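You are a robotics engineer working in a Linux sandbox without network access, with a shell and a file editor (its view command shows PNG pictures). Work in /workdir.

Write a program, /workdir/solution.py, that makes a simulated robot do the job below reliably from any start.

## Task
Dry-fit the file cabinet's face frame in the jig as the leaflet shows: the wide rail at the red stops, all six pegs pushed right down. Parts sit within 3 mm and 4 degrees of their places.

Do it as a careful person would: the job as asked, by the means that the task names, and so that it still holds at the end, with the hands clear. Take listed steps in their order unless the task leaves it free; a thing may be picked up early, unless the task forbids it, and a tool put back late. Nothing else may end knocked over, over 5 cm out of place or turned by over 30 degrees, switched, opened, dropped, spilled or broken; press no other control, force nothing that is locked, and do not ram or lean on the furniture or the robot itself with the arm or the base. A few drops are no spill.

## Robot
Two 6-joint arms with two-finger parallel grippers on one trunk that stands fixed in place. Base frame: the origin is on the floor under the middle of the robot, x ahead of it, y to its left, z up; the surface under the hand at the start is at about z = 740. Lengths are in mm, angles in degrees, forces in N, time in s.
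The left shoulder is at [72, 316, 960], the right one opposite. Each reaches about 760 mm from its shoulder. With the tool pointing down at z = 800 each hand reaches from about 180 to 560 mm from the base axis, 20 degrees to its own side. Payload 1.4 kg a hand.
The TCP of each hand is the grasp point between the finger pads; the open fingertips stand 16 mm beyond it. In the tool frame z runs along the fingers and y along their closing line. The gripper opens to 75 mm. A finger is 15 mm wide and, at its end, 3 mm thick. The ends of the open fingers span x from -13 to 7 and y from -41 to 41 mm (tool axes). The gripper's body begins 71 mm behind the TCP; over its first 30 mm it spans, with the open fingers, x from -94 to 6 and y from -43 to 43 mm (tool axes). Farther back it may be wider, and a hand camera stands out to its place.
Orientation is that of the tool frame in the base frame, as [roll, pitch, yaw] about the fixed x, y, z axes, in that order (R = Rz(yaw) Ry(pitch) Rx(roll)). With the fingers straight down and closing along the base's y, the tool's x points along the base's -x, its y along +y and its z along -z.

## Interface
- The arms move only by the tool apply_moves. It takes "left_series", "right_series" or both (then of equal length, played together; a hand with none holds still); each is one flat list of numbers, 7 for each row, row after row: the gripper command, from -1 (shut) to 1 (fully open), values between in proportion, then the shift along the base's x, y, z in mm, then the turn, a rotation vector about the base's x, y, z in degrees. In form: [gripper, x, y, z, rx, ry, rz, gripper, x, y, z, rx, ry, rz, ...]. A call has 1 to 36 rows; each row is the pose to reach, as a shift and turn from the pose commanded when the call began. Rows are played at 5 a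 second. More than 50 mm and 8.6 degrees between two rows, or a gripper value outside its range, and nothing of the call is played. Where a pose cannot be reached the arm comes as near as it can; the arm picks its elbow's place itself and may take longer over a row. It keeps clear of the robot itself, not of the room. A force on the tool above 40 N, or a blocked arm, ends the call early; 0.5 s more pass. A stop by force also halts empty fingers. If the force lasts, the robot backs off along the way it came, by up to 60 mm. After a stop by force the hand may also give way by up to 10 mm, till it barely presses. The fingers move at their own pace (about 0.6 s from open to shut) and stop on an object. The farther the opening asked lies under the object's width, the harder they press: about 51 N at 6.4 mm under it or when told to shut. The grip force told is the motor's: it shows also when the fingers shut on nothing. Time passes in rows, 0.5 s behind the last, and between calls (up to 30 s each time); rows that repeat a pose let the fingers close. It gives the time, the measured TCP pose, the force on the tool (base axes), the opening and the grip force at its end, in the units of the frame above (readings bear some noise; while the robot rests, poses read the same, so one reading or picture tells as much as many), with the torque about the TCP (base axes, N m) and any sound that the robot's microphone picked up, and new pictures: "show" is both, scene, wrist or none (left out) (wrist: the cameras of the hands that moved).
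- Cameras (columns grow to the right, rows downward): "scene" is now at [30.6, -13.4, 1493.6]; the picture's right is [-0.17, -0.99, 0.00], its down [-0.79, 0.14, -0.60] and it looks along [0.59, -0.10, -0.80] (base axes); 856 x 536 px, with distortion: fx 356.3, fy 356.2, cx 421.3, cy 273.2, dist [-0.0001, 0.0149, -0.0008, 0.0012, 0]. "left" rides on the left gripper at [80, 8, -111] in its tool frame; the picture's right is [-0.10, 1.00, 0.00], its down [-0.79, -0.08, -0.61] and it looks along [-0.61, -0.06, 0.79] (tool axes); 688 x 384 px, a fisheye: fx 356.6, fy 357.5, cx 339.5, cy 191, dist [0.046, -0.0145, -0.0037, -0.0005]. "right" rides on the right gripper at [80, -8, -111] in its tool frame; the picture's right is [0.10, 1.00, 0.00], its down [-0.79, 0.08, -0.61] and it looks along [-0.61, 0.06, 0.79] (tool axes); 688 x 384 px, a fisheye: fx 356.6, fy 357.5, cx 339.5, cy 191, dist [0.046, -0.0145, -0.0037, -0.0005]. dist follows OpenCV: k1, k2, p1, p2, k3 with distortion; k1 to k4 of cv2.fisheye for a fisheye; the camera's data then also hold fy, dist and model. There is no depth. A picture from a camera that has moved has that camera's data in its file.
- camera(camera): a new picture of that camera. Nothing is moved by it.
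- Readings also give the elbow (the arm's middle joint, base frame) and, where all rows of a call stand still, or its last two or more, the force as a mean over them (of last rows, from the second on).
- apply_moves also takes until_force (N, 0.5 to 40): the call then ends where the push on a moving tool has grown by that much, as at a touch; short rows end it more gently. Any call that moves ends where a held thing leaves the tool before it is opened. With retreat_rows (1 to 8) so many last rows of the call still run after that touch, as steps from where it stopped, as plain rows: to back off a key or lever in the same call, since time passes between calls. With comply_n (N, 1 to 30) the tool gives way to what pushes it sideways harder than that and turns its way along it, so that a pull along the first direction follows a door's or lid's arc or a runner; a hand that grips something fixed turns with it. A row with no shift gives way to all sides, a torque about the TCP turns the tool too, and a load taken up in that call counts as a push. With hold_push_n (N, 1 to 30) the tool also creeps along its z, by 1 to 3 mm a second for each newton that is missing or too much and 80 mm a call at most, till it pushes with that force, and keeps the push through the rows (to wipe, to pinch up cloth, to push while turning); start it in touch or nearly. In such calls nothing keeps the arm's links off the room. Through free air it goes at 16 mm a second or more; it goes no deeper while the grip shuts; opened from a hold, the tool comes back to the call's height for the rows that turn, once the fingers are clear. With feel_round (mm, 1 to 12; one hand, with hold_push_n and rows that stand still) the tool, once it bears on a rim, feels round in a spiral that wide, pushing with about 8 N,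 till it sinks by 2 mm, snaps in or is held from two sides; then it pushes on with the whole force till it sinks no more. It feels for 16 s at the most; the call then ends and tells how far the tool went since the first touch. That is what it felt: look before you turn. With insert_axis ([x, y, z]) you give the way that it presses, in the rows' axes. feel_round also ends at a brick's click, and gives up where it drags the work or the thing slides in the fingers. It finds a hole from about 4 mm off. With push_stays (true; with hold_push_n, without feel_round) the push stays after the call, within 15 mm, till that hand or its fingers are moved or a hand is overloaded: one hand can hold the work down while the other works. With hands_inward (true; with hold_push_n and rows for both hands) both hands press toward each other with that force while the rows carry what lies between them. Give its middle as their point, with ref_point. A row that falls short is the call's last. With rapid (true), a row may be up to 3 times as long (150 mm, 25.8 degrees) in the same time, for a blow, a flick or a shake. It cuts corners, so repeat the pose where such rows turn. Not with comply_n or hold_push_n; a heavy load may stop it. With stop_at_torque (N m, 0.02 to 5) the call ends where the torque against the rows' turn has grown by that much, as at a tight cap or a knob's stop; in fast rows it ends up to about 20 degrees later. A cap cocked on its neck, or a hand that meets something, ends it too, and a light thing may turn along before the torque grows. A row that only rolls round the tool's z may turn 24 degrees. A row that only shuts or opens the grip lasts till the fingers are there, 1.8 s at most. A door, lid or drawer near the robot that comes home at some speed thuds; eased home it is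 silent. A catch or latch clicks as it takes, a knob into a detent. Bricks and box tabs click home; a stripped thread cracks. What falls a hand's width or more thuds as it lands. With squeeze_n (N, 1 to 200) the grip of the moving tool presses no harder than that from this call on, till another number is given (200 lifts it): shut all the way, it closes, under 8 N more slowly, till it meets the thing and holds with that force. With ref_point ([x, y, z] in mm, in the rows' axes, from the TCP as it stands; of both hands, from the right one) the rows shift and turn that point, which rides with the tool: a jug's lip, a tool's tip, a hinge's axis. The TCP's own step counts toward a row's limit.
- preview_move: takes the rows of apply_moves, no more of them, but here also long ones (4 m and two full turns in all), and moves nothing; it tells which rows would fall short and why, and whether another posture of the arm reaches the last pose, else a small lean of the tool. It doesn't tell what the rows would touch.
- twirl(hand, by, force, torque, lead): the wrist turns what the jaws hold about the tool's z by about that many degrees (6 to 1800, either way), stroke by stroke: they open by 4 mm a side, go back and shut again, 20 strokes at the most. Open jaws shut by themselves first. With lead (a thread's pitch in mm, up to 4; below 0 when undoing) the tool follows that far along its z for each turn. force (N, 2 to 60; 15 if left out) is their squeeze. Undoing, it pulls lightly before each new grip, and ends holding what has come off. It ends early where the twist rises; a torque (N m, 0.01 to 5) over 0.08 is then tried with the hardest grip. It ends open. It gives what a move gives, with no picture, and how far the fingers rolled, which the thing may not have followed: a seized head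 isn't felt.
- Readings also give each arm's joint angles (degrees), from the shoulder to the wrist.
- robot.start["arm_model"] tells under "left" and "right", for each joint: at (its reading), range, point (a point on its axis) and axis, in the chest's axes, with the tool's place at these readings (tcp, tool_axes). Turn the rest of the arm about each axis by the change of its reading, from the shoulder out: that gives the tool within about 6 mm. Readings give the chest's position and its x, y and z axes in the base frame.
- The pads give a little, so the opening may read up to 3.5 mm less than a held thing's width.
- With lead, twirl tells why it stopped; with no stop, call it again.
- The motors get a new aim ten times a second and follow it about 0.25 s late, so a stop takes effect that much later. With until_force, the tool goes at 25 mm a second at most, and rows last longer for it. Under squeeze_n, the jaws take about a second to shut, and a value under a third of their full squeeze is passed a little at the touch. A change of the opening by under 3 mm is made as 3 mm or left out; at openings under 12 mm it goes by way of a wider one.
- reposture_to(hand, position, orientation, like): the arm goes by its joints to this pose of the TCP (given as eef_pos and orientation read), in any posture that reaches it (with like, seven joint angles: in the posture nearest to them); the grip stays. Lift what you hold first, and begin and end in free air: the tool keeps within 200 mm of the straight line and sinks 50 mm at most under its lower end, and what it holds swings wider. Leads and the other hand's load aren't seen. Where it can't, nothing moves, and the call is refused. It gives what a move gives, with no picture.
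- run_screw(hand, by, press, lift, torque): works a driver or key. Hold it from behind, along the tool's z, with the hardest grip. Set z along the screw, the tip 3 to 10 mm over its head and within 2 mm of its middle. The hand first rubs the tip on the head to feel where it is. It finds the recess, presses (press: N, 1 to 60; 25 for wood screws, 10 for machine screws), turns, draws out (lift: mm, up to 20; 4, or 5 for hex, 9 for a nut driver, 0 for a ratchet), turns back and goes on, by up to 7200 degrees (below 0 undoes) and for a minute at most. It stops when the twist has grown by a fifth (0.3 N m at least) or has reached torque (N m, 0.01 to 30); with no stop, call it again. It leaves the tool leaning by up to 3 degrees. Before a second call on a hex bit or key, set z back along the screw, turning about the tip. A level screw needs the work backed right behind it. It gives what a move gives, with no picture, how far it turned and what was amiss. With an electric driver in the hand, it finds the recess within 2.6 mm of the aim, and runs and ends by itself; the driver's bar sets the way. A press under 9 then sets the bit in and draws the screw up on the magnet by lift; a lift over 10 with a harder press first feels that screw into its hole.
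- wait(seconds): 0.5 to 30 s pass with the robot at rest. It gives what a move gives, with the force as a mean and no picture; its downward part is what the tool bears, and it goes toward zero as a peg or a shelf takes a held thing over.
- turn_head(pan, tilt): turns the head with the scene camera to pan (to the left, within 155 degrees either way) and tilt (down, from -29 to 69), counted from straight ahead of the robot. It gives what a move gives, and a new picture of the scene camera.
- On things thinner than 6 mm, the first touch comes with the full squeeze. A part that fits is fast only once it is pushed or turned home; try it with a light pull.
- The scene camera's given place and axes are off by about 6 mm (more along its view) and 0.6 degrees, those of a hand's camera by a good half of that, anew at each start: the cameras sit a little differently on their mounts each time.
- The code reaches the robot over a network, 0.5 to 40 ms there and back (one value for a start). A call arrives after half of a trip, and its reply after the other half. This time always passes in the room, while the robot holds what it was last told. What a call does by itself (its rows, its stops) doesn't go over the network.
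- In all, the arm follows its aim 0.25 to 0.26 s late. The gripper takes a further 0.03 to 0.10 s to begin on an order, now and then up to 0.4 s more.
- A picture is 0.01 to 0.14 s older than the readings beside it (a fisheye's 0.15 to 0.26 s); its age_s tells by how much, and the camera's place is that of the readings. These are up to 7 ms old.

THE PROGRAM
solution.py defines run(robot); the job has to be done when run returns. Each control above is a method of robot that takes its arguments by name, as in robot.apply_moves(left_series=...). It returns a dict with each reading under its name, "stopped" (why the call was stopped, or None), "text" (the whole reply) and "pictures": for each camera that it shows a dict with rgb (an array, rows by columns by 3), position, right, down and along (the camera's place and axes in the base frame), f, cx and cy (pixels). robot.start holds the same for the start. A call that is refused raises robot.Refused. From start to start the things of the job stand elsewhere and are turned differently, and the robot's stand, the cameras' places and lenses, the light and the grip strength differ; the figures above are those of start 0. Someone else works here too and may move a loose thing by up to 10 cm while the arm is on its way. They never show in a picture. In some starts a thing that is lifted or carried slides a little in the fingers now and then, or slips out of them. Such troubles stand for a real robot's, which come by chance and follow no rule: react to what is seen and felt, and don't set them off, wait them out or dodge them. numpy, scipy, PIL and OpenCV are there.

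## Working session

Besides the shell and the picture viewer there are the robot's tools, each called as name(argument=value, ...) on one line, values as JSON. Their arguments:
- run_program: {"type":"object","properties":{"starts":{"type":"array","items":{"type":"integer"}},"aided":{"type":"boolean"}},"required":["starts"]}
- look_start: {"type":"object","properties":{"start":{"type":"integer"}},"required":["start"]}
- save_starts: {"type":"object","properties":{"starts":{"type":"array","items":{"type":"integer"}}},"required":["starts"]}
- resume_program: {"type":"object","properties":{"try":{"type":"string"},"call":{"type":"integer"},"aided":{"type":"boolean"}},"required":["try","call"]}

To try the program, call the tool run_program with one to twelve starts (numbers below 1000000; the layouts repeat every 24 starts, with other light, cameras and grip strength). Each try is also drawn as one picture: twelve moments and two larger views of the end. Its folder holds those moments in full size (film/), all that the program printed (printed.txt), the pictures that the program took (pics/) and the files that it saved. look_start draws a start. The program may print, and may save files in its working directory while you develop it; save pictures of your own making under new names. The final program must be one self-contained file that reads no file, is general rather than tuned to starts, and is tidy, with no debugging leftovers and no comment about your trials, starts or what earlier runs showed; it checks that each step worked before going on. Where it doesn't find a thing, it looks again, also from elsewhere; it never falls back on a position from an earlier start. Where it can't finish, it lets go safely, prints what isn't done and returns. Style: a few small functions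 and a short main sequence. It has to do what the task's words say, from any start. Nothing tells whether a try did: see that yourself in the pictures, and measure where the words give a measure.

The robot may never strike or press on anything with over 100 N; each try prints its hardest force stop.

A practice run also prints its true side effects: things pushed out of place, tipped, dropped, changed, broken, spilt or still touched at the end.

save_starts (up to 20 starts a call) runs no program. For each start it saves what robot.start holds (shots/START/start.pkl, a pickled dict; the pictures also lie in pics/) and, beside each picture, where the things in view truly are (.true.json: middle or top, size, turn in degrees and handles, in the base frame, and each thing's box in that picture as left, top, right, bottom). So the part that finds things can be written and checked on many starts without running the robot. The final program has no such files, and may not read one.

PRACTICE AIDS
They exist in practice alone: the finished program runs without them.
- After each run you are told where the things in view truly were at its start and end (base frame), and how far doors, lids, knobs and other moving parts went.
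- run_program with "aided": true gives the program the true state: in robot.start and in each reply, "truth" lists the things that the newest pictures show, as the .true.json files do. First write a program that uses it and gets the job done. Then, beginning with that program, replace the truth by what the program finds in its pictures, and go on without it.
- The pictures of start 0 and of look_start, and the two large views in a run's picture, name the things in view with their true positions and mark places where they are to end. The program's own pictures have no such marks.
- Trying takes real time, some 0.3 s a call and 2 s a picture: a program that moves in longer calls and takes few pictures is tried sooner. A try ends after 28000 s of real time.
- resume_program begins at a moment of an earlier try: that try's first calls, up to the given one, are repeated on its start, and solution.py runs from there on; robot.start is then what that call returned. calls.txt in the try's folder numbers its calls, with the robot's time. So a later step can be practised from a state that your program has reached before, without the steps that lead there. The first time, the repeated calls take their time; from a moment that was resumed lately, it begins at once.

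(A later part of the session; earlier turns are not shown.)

```bash
cd /workdir; cat src/a_geom.py src/b_shapes.py src/c_fit.py
```

```text
"""Dry-fit the face frame in its jig: two stiles, the wide rail, two narrow rails, six pegs.

The known shapes are fitted to the edges in the pictures. That places the parts, and it tells
where each hand truly is, which the soft joints do not. Lengths in mm, angles in degrees.
"""
import contextlib
import itertools

import cv2
import numpy as np
from scipy.ndimage import gaussian_filter1d
from scipy.optimize import linprog
from scipy.spatial.transform import Rotation

TABLE = 740.0
SIDE = {"left": 1, "right": -1}
UP = np.array([0.0, 0.0, 1.0])
LIMITS = np.array([(-148, -88, 2, -88, 2, -118), (173, 118, 175, 88, 178, 118)])
REACH = 504.0
inv, norm = np.linalg.inv, np.linalg.norm


class Trouble(Exception):
    """A step did not go as expected."""


# ---------------------------------------------------------------- poses and kinematics

def pose(x=0.0, y=0.0, z=0.0, yaw=0.0, pitch=0.0, roll=0.0):
    """4 x 4 pose(s); the arguments broadcast."""
    x, y, z, *angles = np.broadcast_arrays(x, y, z, roll, pitch, yaw)
    (cr, cp, cy), (sr, sp, sy) = np.cos(np.radians(angles)), np.sin(np.radians(angles))
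    rows = [cy * cp, cy * sp * sr - sy * cr, cy * sp * cr + sy * sr, x,
            sy * cp, sy * sp * sr + cy * cr, sy * sp * cr - cy * sr, y,
            -sp, cp * sr, cp * cr, z, 0 * x, 0 * x, 0 * x, 0 * x + 1]
    return np.stack(rows, -1).reshape(x.shape + (4, 4))


def apply(frame, points):
    """Points (n, 3) of a frame, or of a stack of frames, in the outer axes."""
    return np.asarray(points, float) @ np.swapaxes(frame[..., :3, :3], -1, -2) + frame[..., None, :3, 3]


def twist(start, end):
    """Shift and rotation vector that lead from one pose to another."""
    turn = Rotation.from_matrix(end[..., :3, :3] @ np.swapaxes(start[..., :3, :3], -1, -2))
    return np.concatenate([end[..., :3, 3] - start[..., :3, 3], turn.as_rotvec(degrees=True)], -1)


def twisted(frame, change, pivot=None):
    """Pose(s) shifted, and turned about the pivot (their own origin if none is given)."""
    change = np.asarray(change, float)
    pivot = frame[..., :3, 3] if pivot is None else pivot
    turn = Rotation.from_rotvec(change[..., 3:].reshape(-1, 3), degrees=True).as_matrix().reshape(change.shape[:-1] + (3, 3))
    move = pose(*np.moveaxis(pivot + change[..., :3] - (turn @ pivot[..., None])[..., 0], -1, 0))
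    move[..., :3, :3] = turn
    return move @ frame


def raised(frame, height):
    return pose(z=height) @ frame


def in_steps(frames, shift, turn):
    """The poses after the first along straight lines through the frames, at most so far apart."""
    steps = []
    for start, end in itertools.pairwise(frames):
        way = twist(start, end)
        count = int(max(norm(way[:3]) / shift, norm(way[3:]) / turn)) + 1
        steps.append(twisted(start, np.outer(np.arange(1, count + 1) / count, way)))
    return np.concatenate(steps)


def yaw_of(frame):
    return np.degrees(np.arctan2(frame[..., 1, 0], frame[..., 0, 0]))


def tool_pose(x=0.0, y=0.0, z=0.0, heading=0.0, tilt=0.0):
    """Fingers down and swung by tilt toward the heading, which is where the hand's camera looks."""
    return pose(x, y, z, heading, 180.0 - np.asarray(tilt))


def joint_angles(side, tool):
    """Joint angles (..., 6) of an arm for tool poses, and the stretch from shoulder to wrist."""
    wrist = apply(tool, [[-44, 0, -166.3]])[..., 0, :] - [60, 300 * side, 960]
    bearing = np.arctan2(wrist[..., 1], wrist[..., 0])
    cos, sin = np.cos(bearing)[..., None], np.sin(bearing)[..., None]
    out = cos * tool[..., 0, :3] + sin * tool[..., 1, :3]
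    across = cos * tool[..., 1, :3] - sin * tool[..., 0, :3]
    pitch = np.arctan2(out[..., 2], tool[..., 2, 2]) % (2 * np.pi)
    r = np.hypot(wrist[..., 0], wrist[..., 1]) - 20 - 74.05 * np.sin(pitch)
    z = wrist[..., 2] - 74.05 * np.cos(pitch)
    upper, fore, stretch = 264, np.hypot(245, 60), np.hypot(r, z)
    bend = np.arccos((np.clip(stretch, 20, REACH) ** 2 - upper ** 2 - fore ** 2) / (2 * upper * fore))
    shoulder = np.arctan2(r, z) - np.arctan2(fore * np.sin(bend), upper + fore * np.cos(bend))
    elbow = bend + np.arctan2(60, 245)
    q = [-side * bearing, shoulder, elbow, pitch - shoulder - elbow,
         np.pi / 2 + side * np.arcsin(np.clip(across[..., 2], -1, 1)),
         -side * np.arctan2(across[..., 0], across[..., 1])]
    return np.degrees(np.stack(q, -1)), stretch


def joint_frames(side, q):
    """The frame behind each of the six joints, and that of the TCP."""
    q = np.moveaxis(q, -1, 0)
    links = [pose(60, 300 * side, 960, yaw=-side * q[0]), pose(20, pitch=q[1]), pose(z=264, pitch=q[2]),
             pose(-60, 0, 245, pitch=q[3]), pose(z=74.05, roll=side * (90 - q[4])), pose(yaw=-side * q[5]),
             pose(44, 0, 166.3)]
    return list(itertools.accumulate(links, np.matmul))


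def jacobian(side, q):
    """The twist of the tool for one degree of each joint."""
    *frames, tool = joint_frames(side, q)
    axes = [sign * frame[..., :3, k] for frame, sign, k in zip(frames, (-side, 1, 1, 1, -side, -side), (2, 1, 1, 1, 0, 2))]
    shifts = [np.radians(np.cross(axis, tool[..., :3, 3] - frame[..., :3, 3])) for axis, frame in zip(axes, frames)]
    return np.concatenate([np.stack(shifts, -1), np.stack(axes, -1)], -2)


# ---------------------------------------------------------------- shapes

BOARD, STOP, THICK = 12.5, 7.0, 19.0
LAP = THICK / 2
PEG_RADIUS, PEG_LENGTH, CHAMFER = 6.0, 40.0, 2.0
STILE_X = 181.0
STILE_STEPS = (-245, -233.6, -182.4, 81.2, 120.4, 194.5, 233.7, 245)
RAIL_Y = (208.0, -100.8, -214.1)
HOLDER_X = np.arange(-105.0, 106, 42)


def line(start, end, spacing=6.0):
    """Samples of a straight edge: rows of point, step along it and weight, which is less on long edges."""
    way = np.subtract(end, start)
    count, weight = max(2, round(norm(way) / spacing)), np.sqrt(40 / max(norm(way), 40))
    share = (np.arange(count) + 1.0) / (count + 1)
    return np.c_[start + share[:, None] * way, np.tile([*way / count, weight], (count, 1))]


def ring(x, y, z, radius, start=0.0, span=360.0, count=14):
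    """Samples of a level circle or arc."""
    angle = np.radians(start + span * (np.arange(count) + 0.5) / count)
    cos, sin, step = np.cos(angle), np.sin(angle), radius * np.radians(span) / count
    return np.c_[x + radius * cos, y + radius * sin, np.full(count, z), -step * sin, step * cos, np.tile([0, 1], (count, 1))]


def outline(x0, x1, y0, y1, z, spacing=6.0):
    corners = [(x0, y0, z), (x1, y0, z), (x1, y1, z), (x0, y1, z)]
    return [line(corners[k - 1], corners[k], spacing) for k in range(4)]


class Body:
    """A rigid thing: boxes (x0, x1, y0, y1, z0, z1) that it fills and samples of its edges."""

    def __init__(self, name, boxes, edges, at=None):
        self.name, self.pose, self.last, self.tries, self.quarter = name, at, at, 0, 0
        self.low, self.high = np.array(boxes, float)[:, 0::2], np.array(boxes, float)[:, 1::2]
        self.samples = np.vstack([np.zeros((0, 7)), *edges])
        self.width, self.weight = 2 * self.high[0, 1], 6e-6 * np.prod(self.high.max(0) - self.low.min(0))

    def edges(self, eye):
        return self.samples

    def hides(self, eye, points):
        """Which of the points are hidden from the eye by this body."""
        back = inv(self.pose)
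        eye = apply(back, [eye])[0]
        way = apply(back, points) - eye + 1e-9
        first, second = (self.low[:, None] + 0.2 - eye) / way, (self.high[:, None] - 0.2 - eye) / way
        enter, leave = np.minimum(first, second).max(2), np.maximum(first, second).min(2)
        return ((enter < leave) & (enter < 1) & (leave > 0)).any(0)

    def distance(self, points):
        """How far the points (..., 3) are from this body; negative inside."""
        local = (points - self.pose[:3, 3]) @ self.pose[:3, :3]
        gaps = np.abs(local[..., None, :] - (self.low + self.high) / 2) - (self.high - self.low) / 2
        return (norm(np.maximum(gaps, 0), axis=-1) + np.minimum(gaps.max(-1), 0)).min(-1)

    def lose(self):
        """Forget where it is, but for the place to look first."""
        self.last, self.pose = self.pose, None

    def skin(self):
        """Points along the edges of the box round this body."""
        (x0, y0, z0), (x1, y1, z1) = self.low.min(0), self.high.max(0)
        corners = list(itertools.product((x0, x1), (y0, y1), (z0, z1)))
        return np.vstack([corners, np.vstack(outline(x0, x1, y0, y1, z0, 16) + outline(x0, x1, y0, y1, z1, 40))[:, :3]])


class Bar(Body):
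    """A stile or rail. Its origin is under its middle and its z up, whichever side it lies on."""

    def __init__(self, name, boxes, edges):
        super().__init__(name, boxes, edges)
        self.upright = self.low, self.high, self.samples

    def lay(self, quarter):
        """Have it lie rolled by so many quarter turns from the right way up."""
        low, high, samples = self.upright
        self.quarter = quarter % 4
        self.width, height = np.roll([2 * high[0, 1], THICK], quarter)
        frame = pose(z=height / 2, roll=90 * quarter) @ pose(z=-LAP)
        self.low, self.high = np.sort([apply(frame, low), apply(frame, high)], 0)
        self.samples = np.c_[apply(frame, samples[:, :3]), samples[:, 3:6] @ frame[:3, :3].T, samples[:, 6]]


class Peg(Body):
    """A peg; its origin is its middle, its z its axis."""

    def __init__(self, at):
        half, side = PEG_LENGTH / 2, 0.7 * PEG_RADIUS
        super().__init__("peg", [(-side, side, -side, side, -half, half)], [], at)
        self.width = 2 * PEG_RADIUS

    def edges(self, eye):
        x, y, z = apply(inv(self.pose), [eye])[0]
        half, bearing = PEG_LENGTH / 2, np.degrees(np.arctan2(y, x))
        edges = []
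        for sign in (1, -1):
            flank = np.radians(bearing) + sign * np.arccos(min(1, PEG_RADIUS / np.hypot(x, y)))
            u, v = PEG_RADIUS * np.cos(flank), PEG_RADIUS * np.sin(flank)
            edges.append(line((u, v, CHAMFER - half), (u, v, half - CHAMFER), 2.0))
            start = bearing - 63 + 180 * (sign * z > half)
            face, rim = (ring(0, 0, sign * (half - cut), PEG_RADIUS - CHAMFER + cut, start, 126, 9) for cut in (0, CHAMFER))
            outermost = np.abs(face[:, :2] @ (x, y)) / (PEG_RADIUS - CHAMFER) > abs(sign * z - half)
            edges.append(np.where(outermost[:, None], face, rim) * [1, 1, 1, 2, 2, 2, 1])
        return np.vstack(edges)

    def distance(self, points):
        local = (points - self.pose[:3, 3]) @ self.pose[:3, :3]
        return np.maximum(np.hypot(local[..., 0], local[..., 1]) - PEG_RADIUS, np.abs(local[..., 2]) - PEG_LENGTH / 2)


def make_jig():
    """Origin on the board's top; the red stops are toward +y."""
    boxes = [(-221.3, 221.3, -271.5, 271.5, -BOARD, 0)]
    for sign in (1, -1):
        for x0, x1, spans in ((146, 161, ((123, 166.2), (-178.4, -135.2))), (201, 216, ((123, 166.2), (-178.4, -135.2))),
                              (151.4, 211, ((245.9, 267), (-267, -245.9)))):
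            boxes += [(*sorted((sign * x0, sign * x1)), *span, 0, STOP) for span in spans]
    edges = [edge for k, box in enumerate(boxes) for z in box[4:] for edge in outline(*box[:4], z, 5 if k else 10)]
    edges += [ring(x, y, 0, 3.5, count=8) for x in (100, -100) for y in (255.3, -255.3)]
    return Body("jig", boxes, edges)


def make_stile():
    """Its notches face up; the wide one is toward -x."""
    boxes, edges = [(-245, 245, -19, 19, 0, LAP)], outline(-245, 245, -19, 19, 0)
    for k, (x0, x1) in enumerate(itertools.pairwise(STILE_STEPS)):
        edges += outline(x0, x1, -19, 19, LAP if k % 2 else THICK)
        boxes += [] if k % 2 else [(x0, x1, -19, 19, 0, THICK)]
    return Bar("stile", boxes, edges + [ring(-y, 0, z, 6.2) for y in RAIL_Y for z in (0, LAP)])


def make_rail(name, width):
    """Its laps face down."""
    half, shoulder = width / 2, 161.4
    edges = outline(-200, 200, -half, half, THICK) + outline(-shoulder, shoulder, -half, half, 0)
    for sign in (1, -1):
        edges += outline(sign * shoulder, sign * 200, -half, half, LAP) + [ring(sign * STILE_X, 0, z, 6.15) for z in (LAP, THICK)]
    return Bar(name, [(-200, 200, -half, half, LAP, THICK), (-shoulder, shoulder, -half, half, 0, THICK)], edges)


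def make_bars():
    return [make_stile(), make_stile(), make_rail("wide rail", 50), make_rail("narrow rail", 38), make_rail("narrow rail", 38)]


def make_holder():
    """The block that the pegs come in; origin under its middle."""
    edges = outline(-130, 130, -18, 18, 0) + outline(-130, 130, -18, 18, 20)
    return Body("holder", [(-130, 130, -18, 18, 0, 20)], edges + [ring(x, 0, 20, 6.5, count=10) for x in HOLDER_X])


# The plate that the robot's arms stand on.
PLATE = Body("plate", [(-200, 162.6, -432, 432, 795, 860)], [line((162.6, -432, 860), (162.6, 432, 860), 12)]
             + [line((110, y, 860), (162.6, y, 860)) for y in (432, -432)], pose())


def finger_outlines(opening):
    """Each finger's outline in the tool's axes: up its far inner edge, down its near outer one."""
    corners = np.array([(-62, 0.8, -66), (-35.8, 0.8, -25.5), (-16.1, 0.8, 5.2), (-5.9, 0.8, 16), (6, 0.8, 16),
                        (6, 3, 16), (6.3, 7.6, -12), (6.3, 19.7, -40.5), (6.3, 30, -62), (6.3, 30, -80)])
    return [(corners + [0, opening / 2, 0]) * [1, sign, 1] for sign in (1, -1)]


def make_fingers(opening, at):
    edges = [line(corners[k], corners[k + 1], 2.0) for corners in finger_outlines(opening) for k in (1, 2, 4, 5, 6)]
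    return Body("fingers", [(-94, 6, -43, 43, -101, -71)], edges, at)


def gripper_points(opening):
    """Points on the skin of a gripper, its camera and its wrist, in the tool's axes."""
    near = np.array([(6, 3, 16), (6, 8, -12), (6, 20, -40), (6, 30, -62), (6, 30, -80)])
    far = np.array([(-6, 3, 16), (-16, 5, 5), (-55, 20, -40), (-94, 30, -62), (-94, 30, -80)])
    edges = [line(a * [1, thick, 1], b * [1, thick, 1], 4 + 12 * (a[2] < -20))[:, :3] for thick in (0, 1)
             for side in (near, far) for a, b in itertools.pairwise(side)]
    finger = np.vstack(edges + [near, far, [(x, 0, 16) for x in (-6, 6)]]) + [0, opening / 2, 0]
    rest = outline(-94, 6, -48, 48, -66, 25) + outline(-94, 6, -48, 48, -101, 25) + [line((6, 0, -110), (74, 0, -110), 20)]
    rest += [ring(-44, 0, z, 36, count=10) for z in (-130, -166, -205)]
    camera = list(itertools.product((74, 102), (-22, 0, 22), (-134, -106)))
    return np.vstack([finger, finger * [1, -1, 1], np.vstack(rest)[:, :3], camera])


# ---------------------------------------------------------------- fitting shapes to pictures

class View:
    """A picture with its lens and its pose (x to the right, y down, z along the view)."""

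    def __init__(self, picture):
        self.rgb, self.fisheye = picture["rgb"], picture["model"] == "fisheye"
        self.tone = self.rgb.astype(np.float32) + 8
        self.tone /= 2 * np.sqrt(cv2.GaussianBlur(self.tone, (0, 0), 12))
        self.focal, self.centre = np.array([picture["f"], picture["fy"]]), np.array([picture["cx"], picture["cy"]])
        self.lens = np.array(picture["dist"], float)
        self.pose = np.eye(4)
        self.pose[:3, :3] = Rotation.from_matrix(np.c_[picture["right"], picture["down"], picture["along"]]).as_matrix()
        self.pose[:3, 3] = picture["position"]
        self.clear = np.ones(self.rgb.shape[:2], np.float32)

    def project(self, points):
        """Pixels of points (..., 3); those behind the camera land far outside."""
        x, y, z = np.moveaxis((points - self.pose[:3, 3]) @ self.pose[:3, :3], -1, 0)
        k = self.lens
        if self.fisheye:
            off = np.hypot(x, y) + 1e-9
            angle = np.minimum(np.arctan2(off, z), 1.3)
            scale = angle * np.polyval([*k[3::-1], 1], angle ** 2) / off
            return np.stack([x * scale, y * scale], -1) * self.focal + self.centre
        x, y = x / np.maximum(z, 1), y / np.maximum(z, 1)
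        r2 = np.minimum(x * x + y * y, 9)
        scale = np.polyval([k[4], k[1], k[0], 1], r2) + 2 * (k[2] * y + k[3] * x)
        return np.stack([x * scale + k[3] * r2, y * scale + k[2] * r2], -1) * self.focal + self.centre

    def sees(self, points, bodies):
        """Which of the points (n, 3) show in the picture."""
        shown = sample(self.clear, self.project(points)) > 0.99
        for body in bodies:
            shown[shown] = ~body.hides(self.pose[:3, 3], points[shown])
        return shown

    def fill(self, image, corners, value, margin=1):
        """Fill in an image what a flat shape with these corners covers."""
        border = np.vstack([line(corners[k - 1], corners[k], 3.0) for k in range(len(corners))])[:, :3]
        border = [np.int32(self.project(border).round())]
        cv2.polylines(cv2.fillPoly(image, border, value), border, True, value, margin)

    def paint(self, image, body, value):
        """Fill in an image what the top of a body covers."""
        (x0, y0, _), (x1, y1, z) = body.low.min(0), body.high.max(0)
        self.fill(image, apply(body.pose, [(x0, y0, z), (x1, y0, z), (x1, y1, z), (x0, y1, z)]), value)

    def mask_gripper(self, tool, opening):
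        """Leave out of the picture what the hand's own fingers and their rack cover."""
        shapes = [[(7, -70, -65), (7, 70, -65), (7, 70, -130), (7, -70, -130)]]
        for corners in finger_outlines(opening):
            root = corners[-1] * [1, 0, 1] + corners[0] * [0, 1, 0]
            shapes += [[*corners[:5], root], [*corners[4:], root]]
        for shape in shapes:
            self.fill(self.clear, apply(tool, shape), 0, 5)

    def mask_arm(self, hand):
        """Leave out of the scene camera's picture what an arm covers."""
        joints = np.array(joint_frames(hand.side, joint_angles(hand.side, hand.read)[0]))[:6, :3, 3]
        arm = np.vstack([line(a, b, 15)[:, :3] for a, b in itertools.pairwise(joints[1:])])
        for points, radius in ((arm, 55), (apply(hand.pose, gripper_points(hand.opening)), 5)):
            for point, pixel in zip(points, self.project(points)):
                reach = radius * self.focal[0] / norm(point - self.pose[:3, 3])
                cv2.circle(self.clear, np.int32(pixel).tolist(), round(reach), 0, -1)
        skin = gripper_points(hand.opening)
        for part in (skin[:, 0] < 7) & (skin[:, 2] < -60), (skin[:, 0] > 0) & (skin[:, 2] < -100), \
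                (skin[:, 2] > -63) & (skin[:, 1] > 0), (skin[:, 2] > -63) & (skin[:, 1] < 0):
            cv2.fillConvexPoly(self.clear, cv2.convexHull(np.int32(self.project(apply(hand.pose, skin[part])))), 0)


def sample(image, pixels, how=cv2.INTER_LINEAR):
    """An image's values at pixels (..., 2); zero outside."""
    count = pixels.size // 2
    rows = np.resize(pixels.astype(np.float32), (count // 256 + 1, 256, 2))
    values = cv2.remap(image, rows, None, how)
    return values.reshape(-1, *image.shape[2:])[:count].reshape(pixels.shape[:-1] + image.shape[2:])


class Slack:
    """Things that may lie off together: by basis @ x (a twist about the pivot), x unit normal."""

    def __init__(self, things, basis, pivot=None):
        self.things, self.basis = things, np.array(basis, float)
        self.pivot = things[0].pose[:3, 3].copy() if pivot is None else pivot
        self.x, self.spread = np.zeros(self.basis.shape[1]), np.eye(self.basis.shape[1])

    def step(self, dx):
        self.x = self.x + dx
        for thing in self.things:
            thing.pose = twisted(thing.pose, self.basis @ dx, self.pivot)


def own_slack(thing, sigmas, frame=None):
    """Slack of one thing along and about its own axes, or those of a frame."""
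    frame = thing.pose if frame is None else frame
    basis = np.kron(np.eye(2), frame[:3, :3]) * sigmas
    return Slack([thing], basis[:, np.nonzero(sigmas)[0]], frame[:3, 3].copy())


def edge_profiles(view, bodies, others, slacks, reach):
    """For each visible edge sample: the contrast across it up to reach pixels to each side, the
    pixels it moves by for each unknown, its weight, and the number of its body."""
    eye = view.pose[:3, 3]
    local = [body.edges(eye) for body in bodies]
    owner = np.repeat(np.arange(len(bodies)), [len(edges) for edges in local])
    points = np.vstack([apply(body.pose, edges[:, :3]) for body, edges in zip(bodies, local)])
    steps = np.vstack([edges[:, 3:6] @ body.pose[:3, :3].T for body, edges in zip(bodies, local)])
    shown = view.sees(points, [*bodies, *others])
    points, steps, owner, weight = points[shown], steps[shown], owner[shown], np.vstack(local)[shown, 6]
    pixels = view.project(points)
    rates = (view.project(points[:, None] + 0.01 * np.eye(3)) - pixels[:, None]) * 100
    along = np.einsum("nk,nkp->np", steps, rates)
    length = norm(along, axis=1) + 1e-9
    along /= length[:, None]
    across = along[:, ::-1] * [-1, 1]
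    track = pixels[:, None] + across[:, None] * np.arange(-reach - 2, reach + 2.1, 0.5)[:, None]
    tone = sum(sample(view.tone, track + k * along[:, None], cv2.INTER_CUBIC) for k in (-1.3, 0, 1.3)) / 3
    contrast = 2 * norm(gaussian_filter1d(tone, 1.3, 1, order=1), axis=2)
    usable = sample(view.clear, track) > 0.99
    contrast = contrast[:, 4:-4] * (usable[:, :-8] & usable[:, 8:])
    rate, columns = np.einsum("np,nkp->nk", across, rates), [np.zeros((len(points), 0))]
    for slack in slacks:
        sign = np.array([body in slack.things for body in bodies])[owner] - float(view in slack.things)
        columns.append(sign[:, None] * np.c_[rate, np.radians(np.cross(points - slack.pivot, rate))] @ slack.basis)
    return contrast, np.hstack(columns), weight * np.minimum(1, length / 5), owner


def all_profiles(views, *details):
    return [np.concatenate(part) for part in zip(*(edge_profiles(view, *details) for view in views))]


def nearest_edges(contrast, reach):
    """The offset in pixels of the best edge in each profile, and whether there is one."""
    offsets = np.arange(-reach, reach + 0.1, 0.5)
    peak = (contrast[:, 1:-1] >= contrast[:, :-2]) & (contrast[:, 1:-1] > contrast[:, 2:])
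    best = (np.sqrt(contrast) * np.exp(-(offsets / reach) ** 2))[:, 1:-1] * peak
    k = best.argmax(1) + 1
    a, b, c = (contrast[np.arange(len(k)), k + d] for d in (-1, 0, 1))
    return offsets[k] + 0.25 * (a - c) / np.minimum(a - 2 * b + c, -1e-6), (b > 0.18) & peak.any(1)


def take_step(slacks, dx):
    for slack, part in zip(slacks, np.split(dx, np.cumsum([len(s.x) for s in slacks])[:-1])):
        slack.step(part)


def search(views, bodies, others, slacks, scale):
    """Coarse alignment: a cross-entropy search for the step that puts most samples on edges."""
    rng, reach = np.random.default_rng(0), 70
    contrast, rates, weight, _ = all_profiles(views, bodies, others, slacks, reach)
    x = np.concatenate([slack.x for slack in slacks])
    mean, spread = np.zeros(len(x)), np.eye(len(x)) * scale ** 2
    strength, rows = np.tanh(np.maximum(contrast - 0.1, 0) / 0.4), np.arange(len(weight))
    for _ in range(12):
        blur = np.clip(0.4 * np.sqrt(np.einsum("nk,kl,nl->n", rates, spread, rates).sum() / (len(rows) + 1)), 0.8, 5)
        ridge = gaussian_filter1d(strength, 2 * blur, 1) - gaussian_filter1d(strength, 6 * blur, 1)
        tries = rng.multivariate_normal(mean, spread, 1000)
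        index = np.clip(2 * (tries @ rates.T + reach) + 0.5, 0, 4 * reach).astype(int)
        score = ridge[rows, index] @ weight * blur - 0.25 * ((tries + x) ** 2).sum(1)
        best = tries[np.argsort(-score)[:40]]
        mean, spread = best.mean(0), 1.2 * np.atleast_2d(np.cov(best.T)) + 0.05 * spread
    take_step(slacks, mean)


def fit(views, bodies, slacks, coarse=1, others=()):
    """Move what has slack till the bodies' edges agree with the pictures; the others only hide them."""
    for k in range(coarse):
        search(views, bodies, others, slacks, 1 / (1 + k))
    for reach in (5, 4, 3, 3):
        contrast, rates, weight, _ = all_profiles(views, bodies, others, slacks, reach)
        offset, found = nearest_edges(contrast, reach)
        x = np.concatenate([slack.x for slack in slacks])
        dx = np.zeros(len(x))
        for _ in range(6):
            trust = weight * found / (1 + ((offset - rates @ dx) * 5 / reach) ** 2) ** 2
            spread = inv((rates.T * trust) @ rates + np.eye(len(x)))
            dx = spread @ (rates.T @ (trust * offset) - x)
        take_step(slacks, dx)
    ends = np.cumsum([len(slack.x) for slack in slacks])
    for slack, end in zip(slacks, ends):
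        slack.spread = spread[end - len(slack.x):end, end - len(slack.x):end]
    return agreement(views, bodies, others)


def agreement(views, bodies, others=()):
    """For each body: the share of its visible edges that the pictures show, and how much is visible."""
    contrast, _, weight, owner = all_profiles(views, bodies, others, [], 3)
    offset, found = nearest_edges(contrast, 3)
    seen = np.bincount(owner, weight, len(bodies))
    hits = np.bincount(owner, weight * found * (np.abs(offset) < 1), len(bodies))
    return {body: (hit / max(total, 1), total) for body, hit, total in zip(bodies, hits, seen)}


def best_fit(views, body, guesses, others, frame=None):
    """Fit a body from each guess (pose, sigmas); gives the best share and pose. Earlier guesses are favoured."""
    best = (0, None)
    for body.pose, sigmas in guesses:
        share, amount = fit(views, [body], [own_slack(body, sigmas, frame)], 2, others)[body]
        if share > best[0] + 0.02 and amount > 3:
            best = (share, body.pose)
    return best
```

```bash
cd /workdir; cat src/e_hand.py src/f_bench.py src/g_plan.py
```

```text
# ---------------------------------------------------------------- one arm

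# How far the readings may be off: joints, the arm's stand, the tool's seat, and a rest that fades as the arm moves.
DOUBT = np.repeat([2.0, 2.0, 12.0, 1.0, 2.0, 0.6, 1.5, 0.25], 3)
STIFFNESS = np.repeat([80.0, 10.0], 3) / 3.283  # N m per radian, as N mm per square degree
FREE, CARRYING, CAREFUL = (32, 5), (18, 3.5), (7, 2)


class Hand:
    """An arm. Poses are true ones, as the cameras see them; `read` and `aim` are in the motors' terms."""

    def __init__(self, robot, name):
        self.robot, self.name, self.side = robot, name, SIDE[name]
        self.mount = self.sight = self.held = self.hold = self.read = None
        self.forget()
        self.note(robot.start)
        self.aim, self.gap, self.sag = self.read, self.opening, np.zeros(6)

    def forget(self):
        self.error, self.doubt, self.tint = np.zeros(len(DOUBT)), np.diag(DOUBT ** 2), None

    def effect(self, read):
        """The twist that each of the errors gives to the tool, at one reading or a stack of them."""
        out = np.zeros(read.shape[:-2] + (6, len(DOUBT)))
        out[..., :6] = jacobian(self.side, joint_angles(self.side, read)[0])
        out[..., 6:12] = out[..., 18:] = np.eye(6)
        out[..., :3, 9:12] = np.radians(np.cross(read[..., None, :3, 3] - [60, 300 * self.side, 960], np.eye(3)))
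        out[..., :3, 12:15] = out[..., 3:, 15:18] = read[..., :3, :3]
        return out

    def as_read(self, tool):
        """What the motors read when the tool is truly here."""
        return twisted(tool, -self.effect(twisted(tool, -self.effect(tool) @ self.error)) @ self.error)

    def bent(self, read, force=(0, 0, 0)):
        """The aim that makes the tool, standing at this reading, carry its load and exert a force."""
        q, force = joint_angles(self.side, read)[0], force + UP * (self.held.weight if self.held else 0)
        return joint_frames(self.side, q + (force[..., None] * jacobian(self.side, q)[..., :3, :]).sum(-2) / STIFFNESS)[-1]

    def note(self, reply):
        """Take in the readings of a reply."""
        read = pose(*reply[self.name + "_eef_pos"], *reply[self.name + "_orientation"][::-1])
        if self.read is not None:
            keep = np.ones(len(DOUBT))
            keep[-6:] = np.exp(-0.01 - norm(twist(self.read, read) * [1, 1, 1, 4, 4, 4]) / 300)
            self.error, self.doubt = self.error * keep, self.doubt * np.outer(keep, keep) + np.diag((1 - keep ** 2) * DOUBT ** 2)
        self.read, self.opening = read, reply[self.name + "_gripper_width"]
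        self.pose = twisted(read, self.effect(read) @ self.error)
        if self.held:
            self.held.pose = self.pose @ self.hold

    def slack(self, view):
        """How far the hand, with its camera and its load, may be from where it is thought to be."""
        effect = self.effect(self.read)
        things = [self, view] + [self.held] * bool(self.held)
        return Slack(things, np.linalg.cholesky(effect @ self.doubt @ effect.T))

    def learn(self, slack):
        """A Kalman step on the errors, after a fit has moved the hand."""
        effect = self.effect(self.read)
        before, after = slack.basis @ slack.basis.T, slack.basis @ slack.spread @ slack.basis.T
        gain = self.doubt @ effect.T @ inv(before)
        self.error = self.error + gain @ (twist(self.read, self.pose) - effect @ self.error)
        self.doubt = self.doubt - gain @ (before - after) @ gain.T

    def picture(self):
        """A picture of this hand's camera. The first one also shows how the camera sits to the fingers."""
        self.note(self.robot.wait(seconds=0.5))
        view = View(self.robot.camera(camera=self.name)["pictures"][self.name])
        if self.mount is None:
            fingers = make_fingers(self.opening, self.read)
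            if fit([view], [fingers], [own_slack(fingers, [3, 3, 3, 0.3, 0.3, 0.3])], 2)[fingers][0] < 0.8:
                raise Trouble(f"the {self.name} fingers do not stand out in their picture")
            self.mount, self.sight = inv(fingers.pose) @ view.pose, view
        view.pose, view.tint = self.pose @ self.mount, self.tint
        view.mask_gripper(self.pose, self.opening)
        return view

    def play(self, aims):
        """Send one row for each aim, kept within the arm's range; raises Trouble if the robot stops on its own."""
        aims = joint_frames(self.side, np.clip(joint_angles(self.side, np.array(aims))[0], *LIMITS))[-1]
        for first in range(0, len(aims), 34):
            part = aims[first:first + 34]
            rows = np.c_[np.full(len(part), np.clip(self.gap / 37.5 - 1, -1, 1)), twist(self.aim, part)]
            try:
                reply = self.robot.apply_moves(**{self.name + "_series": rows.ravel().tolist()})
            except self.robot.Refused as refusal:
                raise Trouble(f"a move of the {self.name} arm was refused: {refusal}") from refusal
            self.note(reply)
            stop = reply["stopped"] or ("out of reach" in reply["text"] and "a pose is out of reach")
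            self.aim = self.read if stop else part[-1]
            log(self.name[0], len(rows), "lag", twist(part[-1], self.read), "F", np.array(reply[self.name + "_ft_force"]), self.opening, self.pose[:3, 3].round())
            if stop:
                log("STOP", reply["text"][:700])
                raise Trouble(f"the {self.name} arm stopped: {stop}")

    def move(self, goals, pace=CAREFUL):
        """Go through these poses along straight lines."""
        self.play(in_steps([self.aim, *self.bent(self.as_read(np.array(goals)))], *pace))

    def miss(self, goal):
        return twist(self.pose, goal)

    def creep(self, goal, step, way=-UP):
        """Advance along a way in short steps, each making up for what friction left of the last.

        Tells whether the goal was reached; it gives up where something bears a few newtons."""
        start = twist(self.read, self.aim)[:3] @ way
        for _ in range(int(abs(self.miss(goal)[:3] @ way) / step) + 5):
            miss = self.miss(goal)
            ahead = miss[:3] @ way
            if (ahead < 1 and norm(miss[:3] - ahead * way) < 1.5) or twist(self.read, self.aim)[:3] @ way > start + 22:
                break
            change = np.r_[0.8 * (miss[:3] - ahead * way) + np.clip(ahead, 0, step) * way, 0.6 * miss[3:]]
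            self.play(in_steps([self.aim, twisted(self.aim, change)], *CAREFUL))
        self.sag = twist(self.bent(self.read), self.aim)
        return self.miss(goal)[:3] @ way < 4

    def press(self, goal, forces):
        """Go for a pose, and beyond it so as to exert these forces there, one after the other."""
        read, skin = twisted(self.as_read(goal), self.sag), gripper_points(self.opening)
        aims = self.bent(read, np.linspace(1, 0, 9)[:, None, None] * np.array(forces, float))
        room = np.minimum(PLATE.distance(apply(aims, skin)).min(-1), 9)
        self.play(in_steps([self.aim, *aims[room.argmax(0), np.arange(len(forces))]], 9, 2.5))

    def grip(self, gap):
        self.gap = gap
        self.play([self.aim] * 2)


# ---------------------------------------------------------------- what is on the table

class Bench:
    """The robot's two hands, and the things before it as last seen; what is lost has no pose."""

    def __init__(self, robot):
        self.robot, self.hands = robot, [Hand(robot, name) for name in SIDE]
        self.holder, self.bars, self.pegs = make_holder(), make_bars(), [Peg(None) for _ in range(6)]
        self.jig = self.head = self.tint = None
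        self.around, self.views, self.surveys = list(ROOM), [], itertools.count()

    def things(self, *but):
        known = [PLATE, self.jig, self.holder, *self.bars, *self.pegs]
        return [thing for thing in known if thing and thing.pose is not None and thing not in but]

    def obstacles(self, *but):
        return self.things(*but) + self.around

    def picture(self):
        """A picture of the scene camera, without what the arms cover. The first one has to show the jig."""
        view = View(self.robot.camera(camera="scene")["pictures"]["scene"])
        if self.jig is None:
            self.jig = find_jig(view)
            if self.jig is None:
                raise Trouble("the jig is not in sight")
            view.tint = board_colour(view, self.jig, [PLATE])
            self.head, self.tint = view.pose, view.tint
            self.around += [find_leaflet(view, self.jig), Body("next table", [(-400, 500, -1200, -720, 0, 140)], [], self.jig.pose)]
        view.pose, view.tint = self.head, self.tint
        for hand in self.hands:
            view.mask_arm(hand)
        return view

    def locate(self, hand, view, slack, anchors):
        """Move a hand and its view to where the picture shows them to be among the anchors."""
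        unsure = np.trace((slack.basis @ slack.basis.T)[3:, 3:]) > 4
        best, found = -1, slack.x
        for start in np.random.default_rng(0).normal(size=(8, 6)) * np.linspace(0, 1, 8)[:, None]:
            slack.step(start - slack.x)
            shares, amounts = np.transpose(list(fit([view], anchors, [slack], 3 if unsure else 1, self.things(*anchors)).values()))
            share = (shares @ amounts + 10) / (amounts.sum() + 10)
            if share > best + 0.03:
                best, found = share, slack.x
            if best > 0.7:
                break
        slack.step(found - slack.x)
        log("  anchors", best, amounts.sum(), "restarted" * bool(start.any()))
        if best < 0.5:
            show([view], self.things(PLATE))
            hand.forget()
            raise Trouble(f"the {hand.name} camera does not show what was expected")

    def look(self, hand, target=None, leeways=(), also=()):
        """Set right, by a hand's camera and any other views, where that hand and the things in sight are.

        The target may be off by any of the leeways (sigmas); raises Trouble if it is not there."""
        view = hand.picture()
        slack, bodies = hand.slack(view), self.things(PLATE, hand.held, target)
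        self.locate(hand, view, slack, bodies)
        views, missing = [view, *also], False
        slacks = [slack] + [own_slack(thing, [0.7, 0.7, 0, 0, 0, 0.15], pose(*thing.pose[:3, 3])) for thing in bodies if thing is not self.jig]
        if target:
            was, held = target.pose, target is hand.held
            axes = hand.pose if held else pose(*was[:3, 3], yaw_of(was))
            share, found = best_fit(views if held else [view], target, [(was, sigmas) for sigmas in leeways], self.things(target), axes)
            log("  target", share, found is not None and twist(was, found))
            if share > (0.42 if held or target.name == "peg" else 0.66):
                target.pose = found
                bodies.append(target)
                slacks.append(own_slack(target, leeways[0], axes))
            else:
                target.pose, missing = was, not PLATE.hides(view.pose[:3, 3], was[None, :3, 3])[0]
        shares = fit(views, bodies, slacks, 0, [PLATE])
        hand.learn(slack)
        if hand.held:
            hand.hold = inv(hand.pose) @ hand.held.pose
        if hand.tint is None:
            hand.tint = view.tint = board_colour(view, self.jig, self.things(self.jig))
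        log("look", hand.name, twist(hand.read, hand.pose), " ".join(f"{t.name[:6]}{'*' * (t is target)} {s[0]:.2f}/{s[1]:.0f}" for t, s in shares.items() if s[1] > 3))
        show(views, self.things(PLATE))
        self.views = [view] if target else self.views + [view]
        if missing:
            if target is not hand.held:
                target.lose()
            raise Trouble(f"the {target.name} is not where it was")
        return view


# ---------------------------------------------------------------- planning

MARGINS = {"table": 1.0, "jig": 1.0, "plate": 7.0, "leaflet": 10.0, "peg": 6.0}
ROOM = [Body("table", [(0, 1000, -1000, 1000, 500, TABLE)], [], pose()),
        Body("trunk", [(-200, 115, -360, 360, 860, 1500)], [], pose())]
HOVER, BEARABLE = 40.0, 5.0


def ramp(room, least, ample):
    """A cost: 0 where there is ample room, 1 at the least that will do, steeply more below."""
    return np.maximum((ample - room) / (ample - least), 0) ** 3


def strain(hand, reads):
    """What it costs to be near a joint's limit or at full stretch."""
    q, stretch = joint_angles(hand.side, reads)
    return ramp(np.minimum(q - LIMITS[0], LIMITS[1] - q), 4, 22).sum(-1) + ramp(REACH - stretch, 0, 64)


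def crowding(points, bodies, span=5.0):
    """What it costs for clouds of points (..., n, 3) to be near these bodies."""
    x, y, z = np.moveaxis(points, -1, 0).copy()
    cost = 0
    for body in bodies:
        least, skin = MARGINS.get(body.name, 3.0), apply(body.pose, body.skin())
        low, high = skin.min(0) - least - span, skin.max(0) + least + span
        near = (z < high[2]) & (x > low[0]) & (x < high[0]) & (y > low[1]) & (y < high[1])
        room = np.full(near.shape, np.inf)
        room[near] = body.distance(points[near])
        cost = cost + ramp(room.min(-1), least, least + span)
    return cost


def over(tools, height=HOVER):
    """Tool pose(s) raised: straight up, but close beside the plate back along the fingers."""
    beside = PLATE.distance(raised(tools, HOVER)[..., :3, 3]) < 27
    way = np.where((beside & (tools[..., 2, 2] < -0.5))[..., None], -tools[..., :3, 2], UP)
    return pose(*np.moveaxis(way * height / way[..., 2:], -1, 0)) @ tools


def hindrance(bench, hand, tools, gap, but=None, push=0.0):
    """What it costs to see each of these tool poses from above, to come down to it, and to push down there."""
    cost = np.full(tools.shape[:-2], np.inf)
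    fair = (tools[..., 2, 2] < -0.1) & (strain(hand, tools) < 12)
    if fair.any():
        skin, tools = gripper_points(gap), tools[fair]
        above, reads = over(tools), hand.as_read(tools)
        reads = np.stack([above @ inv(tools) @ reads, reads, hand.bent(reads, -push * UP)])
        hidden = PLATE.hides((above @ hand.mount)[:, :3, 3], tools[:, :3, 3] - [12, 0, 20])
        cost[fair] = (strain(hand, reads).max(0) + crowding(apply(reads, skin), [PLATE]).max(0)
                      + crowding(apply(tools, skin), bench.obstacles(but)) + 0.5 * hidden)
    return cost


def grasps(thing):
    """Tool poses in a thing's axes, as [turn that leaves it alike, grasp], and what each grasp costs."""
    if thing.name == "peg":
        tilts = np.array([-45, -40, -30, -20, -10, 0, 10, 20, 30, 40, 45, 50, 55])
        shallow = tilts < -35
        tools = tool_pose(0, 0, 12 - 2 * shallow, 0, tilts) @ pose(1 - 4 * shallow, 0, -8 - 6 * shallow)
        turns = pose(yaw=np.arange(0, 360, 10), pitch=[[0], [180]]).reshape(-1, 1, 4, 4)
        return turns @ tools, 0.2 * (tilts / 45) ** 2 + 0.3 * shallow
    offset, heading, tilt = (a.ravel() for a in np.meshgrid(np.arange(-60, 61, 20), (0, 180), np.arange(-30, 46, 15)))
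    tips = thing.high[:, 2].max() - (9.5 if thing.quarter else 14.5)
    height = tips + 16 * np.cos(np.radians(tilt)) + 6 * np.abs(np.sin(np.radians(tilt)))
    turns = pose(yaw=[[0]] if thing.name == "stile" or thing.quarter % 2 else [[0], [180]])
    return turns @ tool_pose(offset, 0, height, heading, tilt), 0.4 * (offset / 60) ** 2 + 0.15 * ((tilt - 10) / 35) ** 2


def options(bench, thing, places):
    """For [hand, place, grasp]: the least cost of holding a thing there, and the tool's pose for it."""
    tools, costs = grasps(thing)
    tools = places[:, None, None] @ tools
    costs = np.array([hindrance(bench, hand, tools, thing.width + 16, thing, 6) for hand in bench.hands]) + costs / 2
    return costs.min(2), np.take_along_axis(tools[None], costs.argmin(2)[:, :, None, :, None, None], 2)[:, :, 0]


def resting_places(bench, thing, count):
    """Free places where a thing can be put down to be taken anew: on the jig's board, a rail across the stiles."""
    x, y, yaw = np.random.default_rng(0).uniform([-130, -150, -180], [130, 150, 180], (3000, 3)).T
    places, beneath = pose(x, y, -thing.low[:, 2].min(), yaw), [bench.jig]
    if "rail" in thing.name:
        places, beneath = pose(0, 50 + 0.6 * y[:40], THICK, 180 * (yaw[:40] > 0)), beneath + bench.bars[:2]
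    places = bench.jig.pose @ places
    free = crowding(apply(raised(places, 5.5), thing.skin()), bench.obstacles(thing), 0.1) == 0
    for height in (0, HOVER + 15):
        free &= crowding(apply(raised(places, height), thing.skin()), bench.obstacles(thing, *beneath), 10) == 0
    return places[free][:count]


def plan(bench, thing, goals, dislike):
    """The best way to bring a thing to one of the goals, or to a resting place on the way there.

    Gives the hand, the tool's pose for taking the thing, and where the thing is put."""
    costs, tools = options(bench, thing, np.concatenate([thing.pose[None], goals]))
    there = costs[:, 1:] + dislike[:, None]
    if (costs[:, :1] + there).min() > 0.6:
        rests = resting_places(bench, thing, 25 if thing.name == "peg" else 120)
        midway, more = options(bench, thing, rests)
        onward = (midway + there.min(1, keepdims=True)).min((0, 2))
        there = np.concatenate([there, midway + onward[:, None] + 0.6], 1)
        tools, goals = np.concatenate([tools, more], 1), np.concatenate([goals, rests])
    total = costs[:, :1] + there
    side, place, grasp = np.unravel_index(total.argmin(), total.shape)
    take, put = tools[side, 0, grasp], tools[side, 1 + place, grasp]
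    log("plan", thing.name, thing.pose[:3, 3], total.min(), side, "place", place, len(dislike), costs[side, 0, grasp], there[side, place, grasp], "to", goals[place][:3, 3], "tool", take[:3, 2], put[:3, 2])
    if total.min() > BEARABLE + thing.tries:
        thing.lose()
        raise Trouble(f"no hand can move the {thing.name} from where it is")
    thing.pose = take @ inv(put) @ goals[place]  # the same pose, but for a turn that leaves the thing alike
    return bench.hands[side], take, goals[place]


def route(bench, hand, goal):
    """Poses that lead the hand and its load to the goal, low and clear of everything."""
    start, rng, bodies = hand.pose, np.random.default_rng(0), bench.obstacles(hand.held)
    skin = gripper_points(max(hand.gap, hand.opening))[::2]
    load = apply(hand.hold, hand.held.skin()) if hand.held else skin[:1]
    by_joints = joint_frames(hand.side, np.linspace(*joint_angles(hand.side, np.array([start, goal]))[0], 6))[-1]
    by_joints[[0, -1]] = start, goal
    swings = np.degrees(np.unwrap(np.arctan2(by_joints[:, 1, 1], by_joints[:, 0, 1])))
    curved = np.c_[by_joints[:, :3, 3] - start[:3, 3], np.zeros((6, 2)), swings - swings[0]]
    rest, along = twist(start, pose(yaw=-curved[-1, 5]) @ goal) * [0, 0, 0, 1, 1, 1], np.linspace(0, 1, 41)
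    blend = np.maximum(1 - np.abs(5 * along[:, None] - np.arange(6)), 0)

    def paths(knots):
        return twisted(twisted(start, np.outer(along, rest)), blend @ knots)

    def costs(knots):
        tools = paths(knots)
        reads = twisted(tools, twist(start, hand.read))
        cost = crowding(apply(tools, np.vstack([skin, load])), bodies, 25) + crowding(apply(reads, skin), [PLATE]) + strain(hand, reads)
        length = norm(np.diff(knots, axis=1) * [1, 1, 5, 0, 0, 2], axis=2).sum(1)
        return (cost + cost ** 3)[:, 1:-1].mean(1) + (length - norm((knots[:, -1] * [1, 1, 5, 0, 0, 2]), axis=1)) / 4000

    def climb(tries):
        for spread in np.geomspace(100, 8, 20):
            rated = costs(tries)
            best = tries[rated.argmin()]
            if rated.min() < 0.03:
                break
            change = rng.normal(size=(30, 6, 6)) * spread * [1, 1, 0.5, 0, 0, 0.25] * (rng.random((30, 6, 1)) < 0.5)
            change[:10, 2:] = change[:10, 1:2]
            change[0] = change[:, 0] = change[:, -1] = 0
            tries = best + change
        return rated.min(), best

    found = []
    while len(found) < 6 and all(cost > 0.3 for cost, _ in found):
        found.append(climb(np.array([curved, np.linspace(0, curved[-1], 6)])))
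    log("route", [round(float(c), 2) for c, _ in found])
    cost, knots = min(found, key=lambda pair: pair[0])
    if cost > 50:
        raise Trouble(f"there is no clear way for the {hand.name} hand")
    return paths(knots)[2::2]


def easiest(bench, tools, gap, dislike, push=0.0):
    """The hand, and the number of one of these tool poses, that cost least and are soonest reached."""
    costs = np.array([hindrance(bench, hand, tools, gap, push=push) + dislike(hand)
                      + norm(twist(hand.pose, tools) * [1, 1, 1, 2, 2, 2], axis=1) / 2000 for hand in bench.hands])
    side, k = np.unravel_index(costs.argmin(), costs.shape)
    log("easiest", side, costs.min())
    return bench.hands[side], k


def lookout(bench, points, distance, least_tilt):
    """The hand, and its pose, whose camera best sees these points from this far."""
    heading, tilt = (a.ravel() for a in np.meshgrid(np.arange(-180, 180, 15), np.arange(least_tilt, 31, 15)))
    tools = tool_pose(*points.mean(0), heading, tilt) @ pose(0.61 * distance - 80, 0, 111 - 0.79 * distance)

    def unseen(hand):
        eyes = tools @ hand.mount
        framed = sample(hand.sight.clear, hand.sight.project(apply(hand.sight.pose @ inv(eyes), points))) > 0.99
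        return 3 * np.mean(~framed | [PLATE.hides(eye[:3, 3], points) for eye in eyes], 1) + ((tilt + 10) / 80) ** 2

    hand, k = easiest(bench, raised(tools, -20), 75, unseen)
    return hand, tools[k]
```

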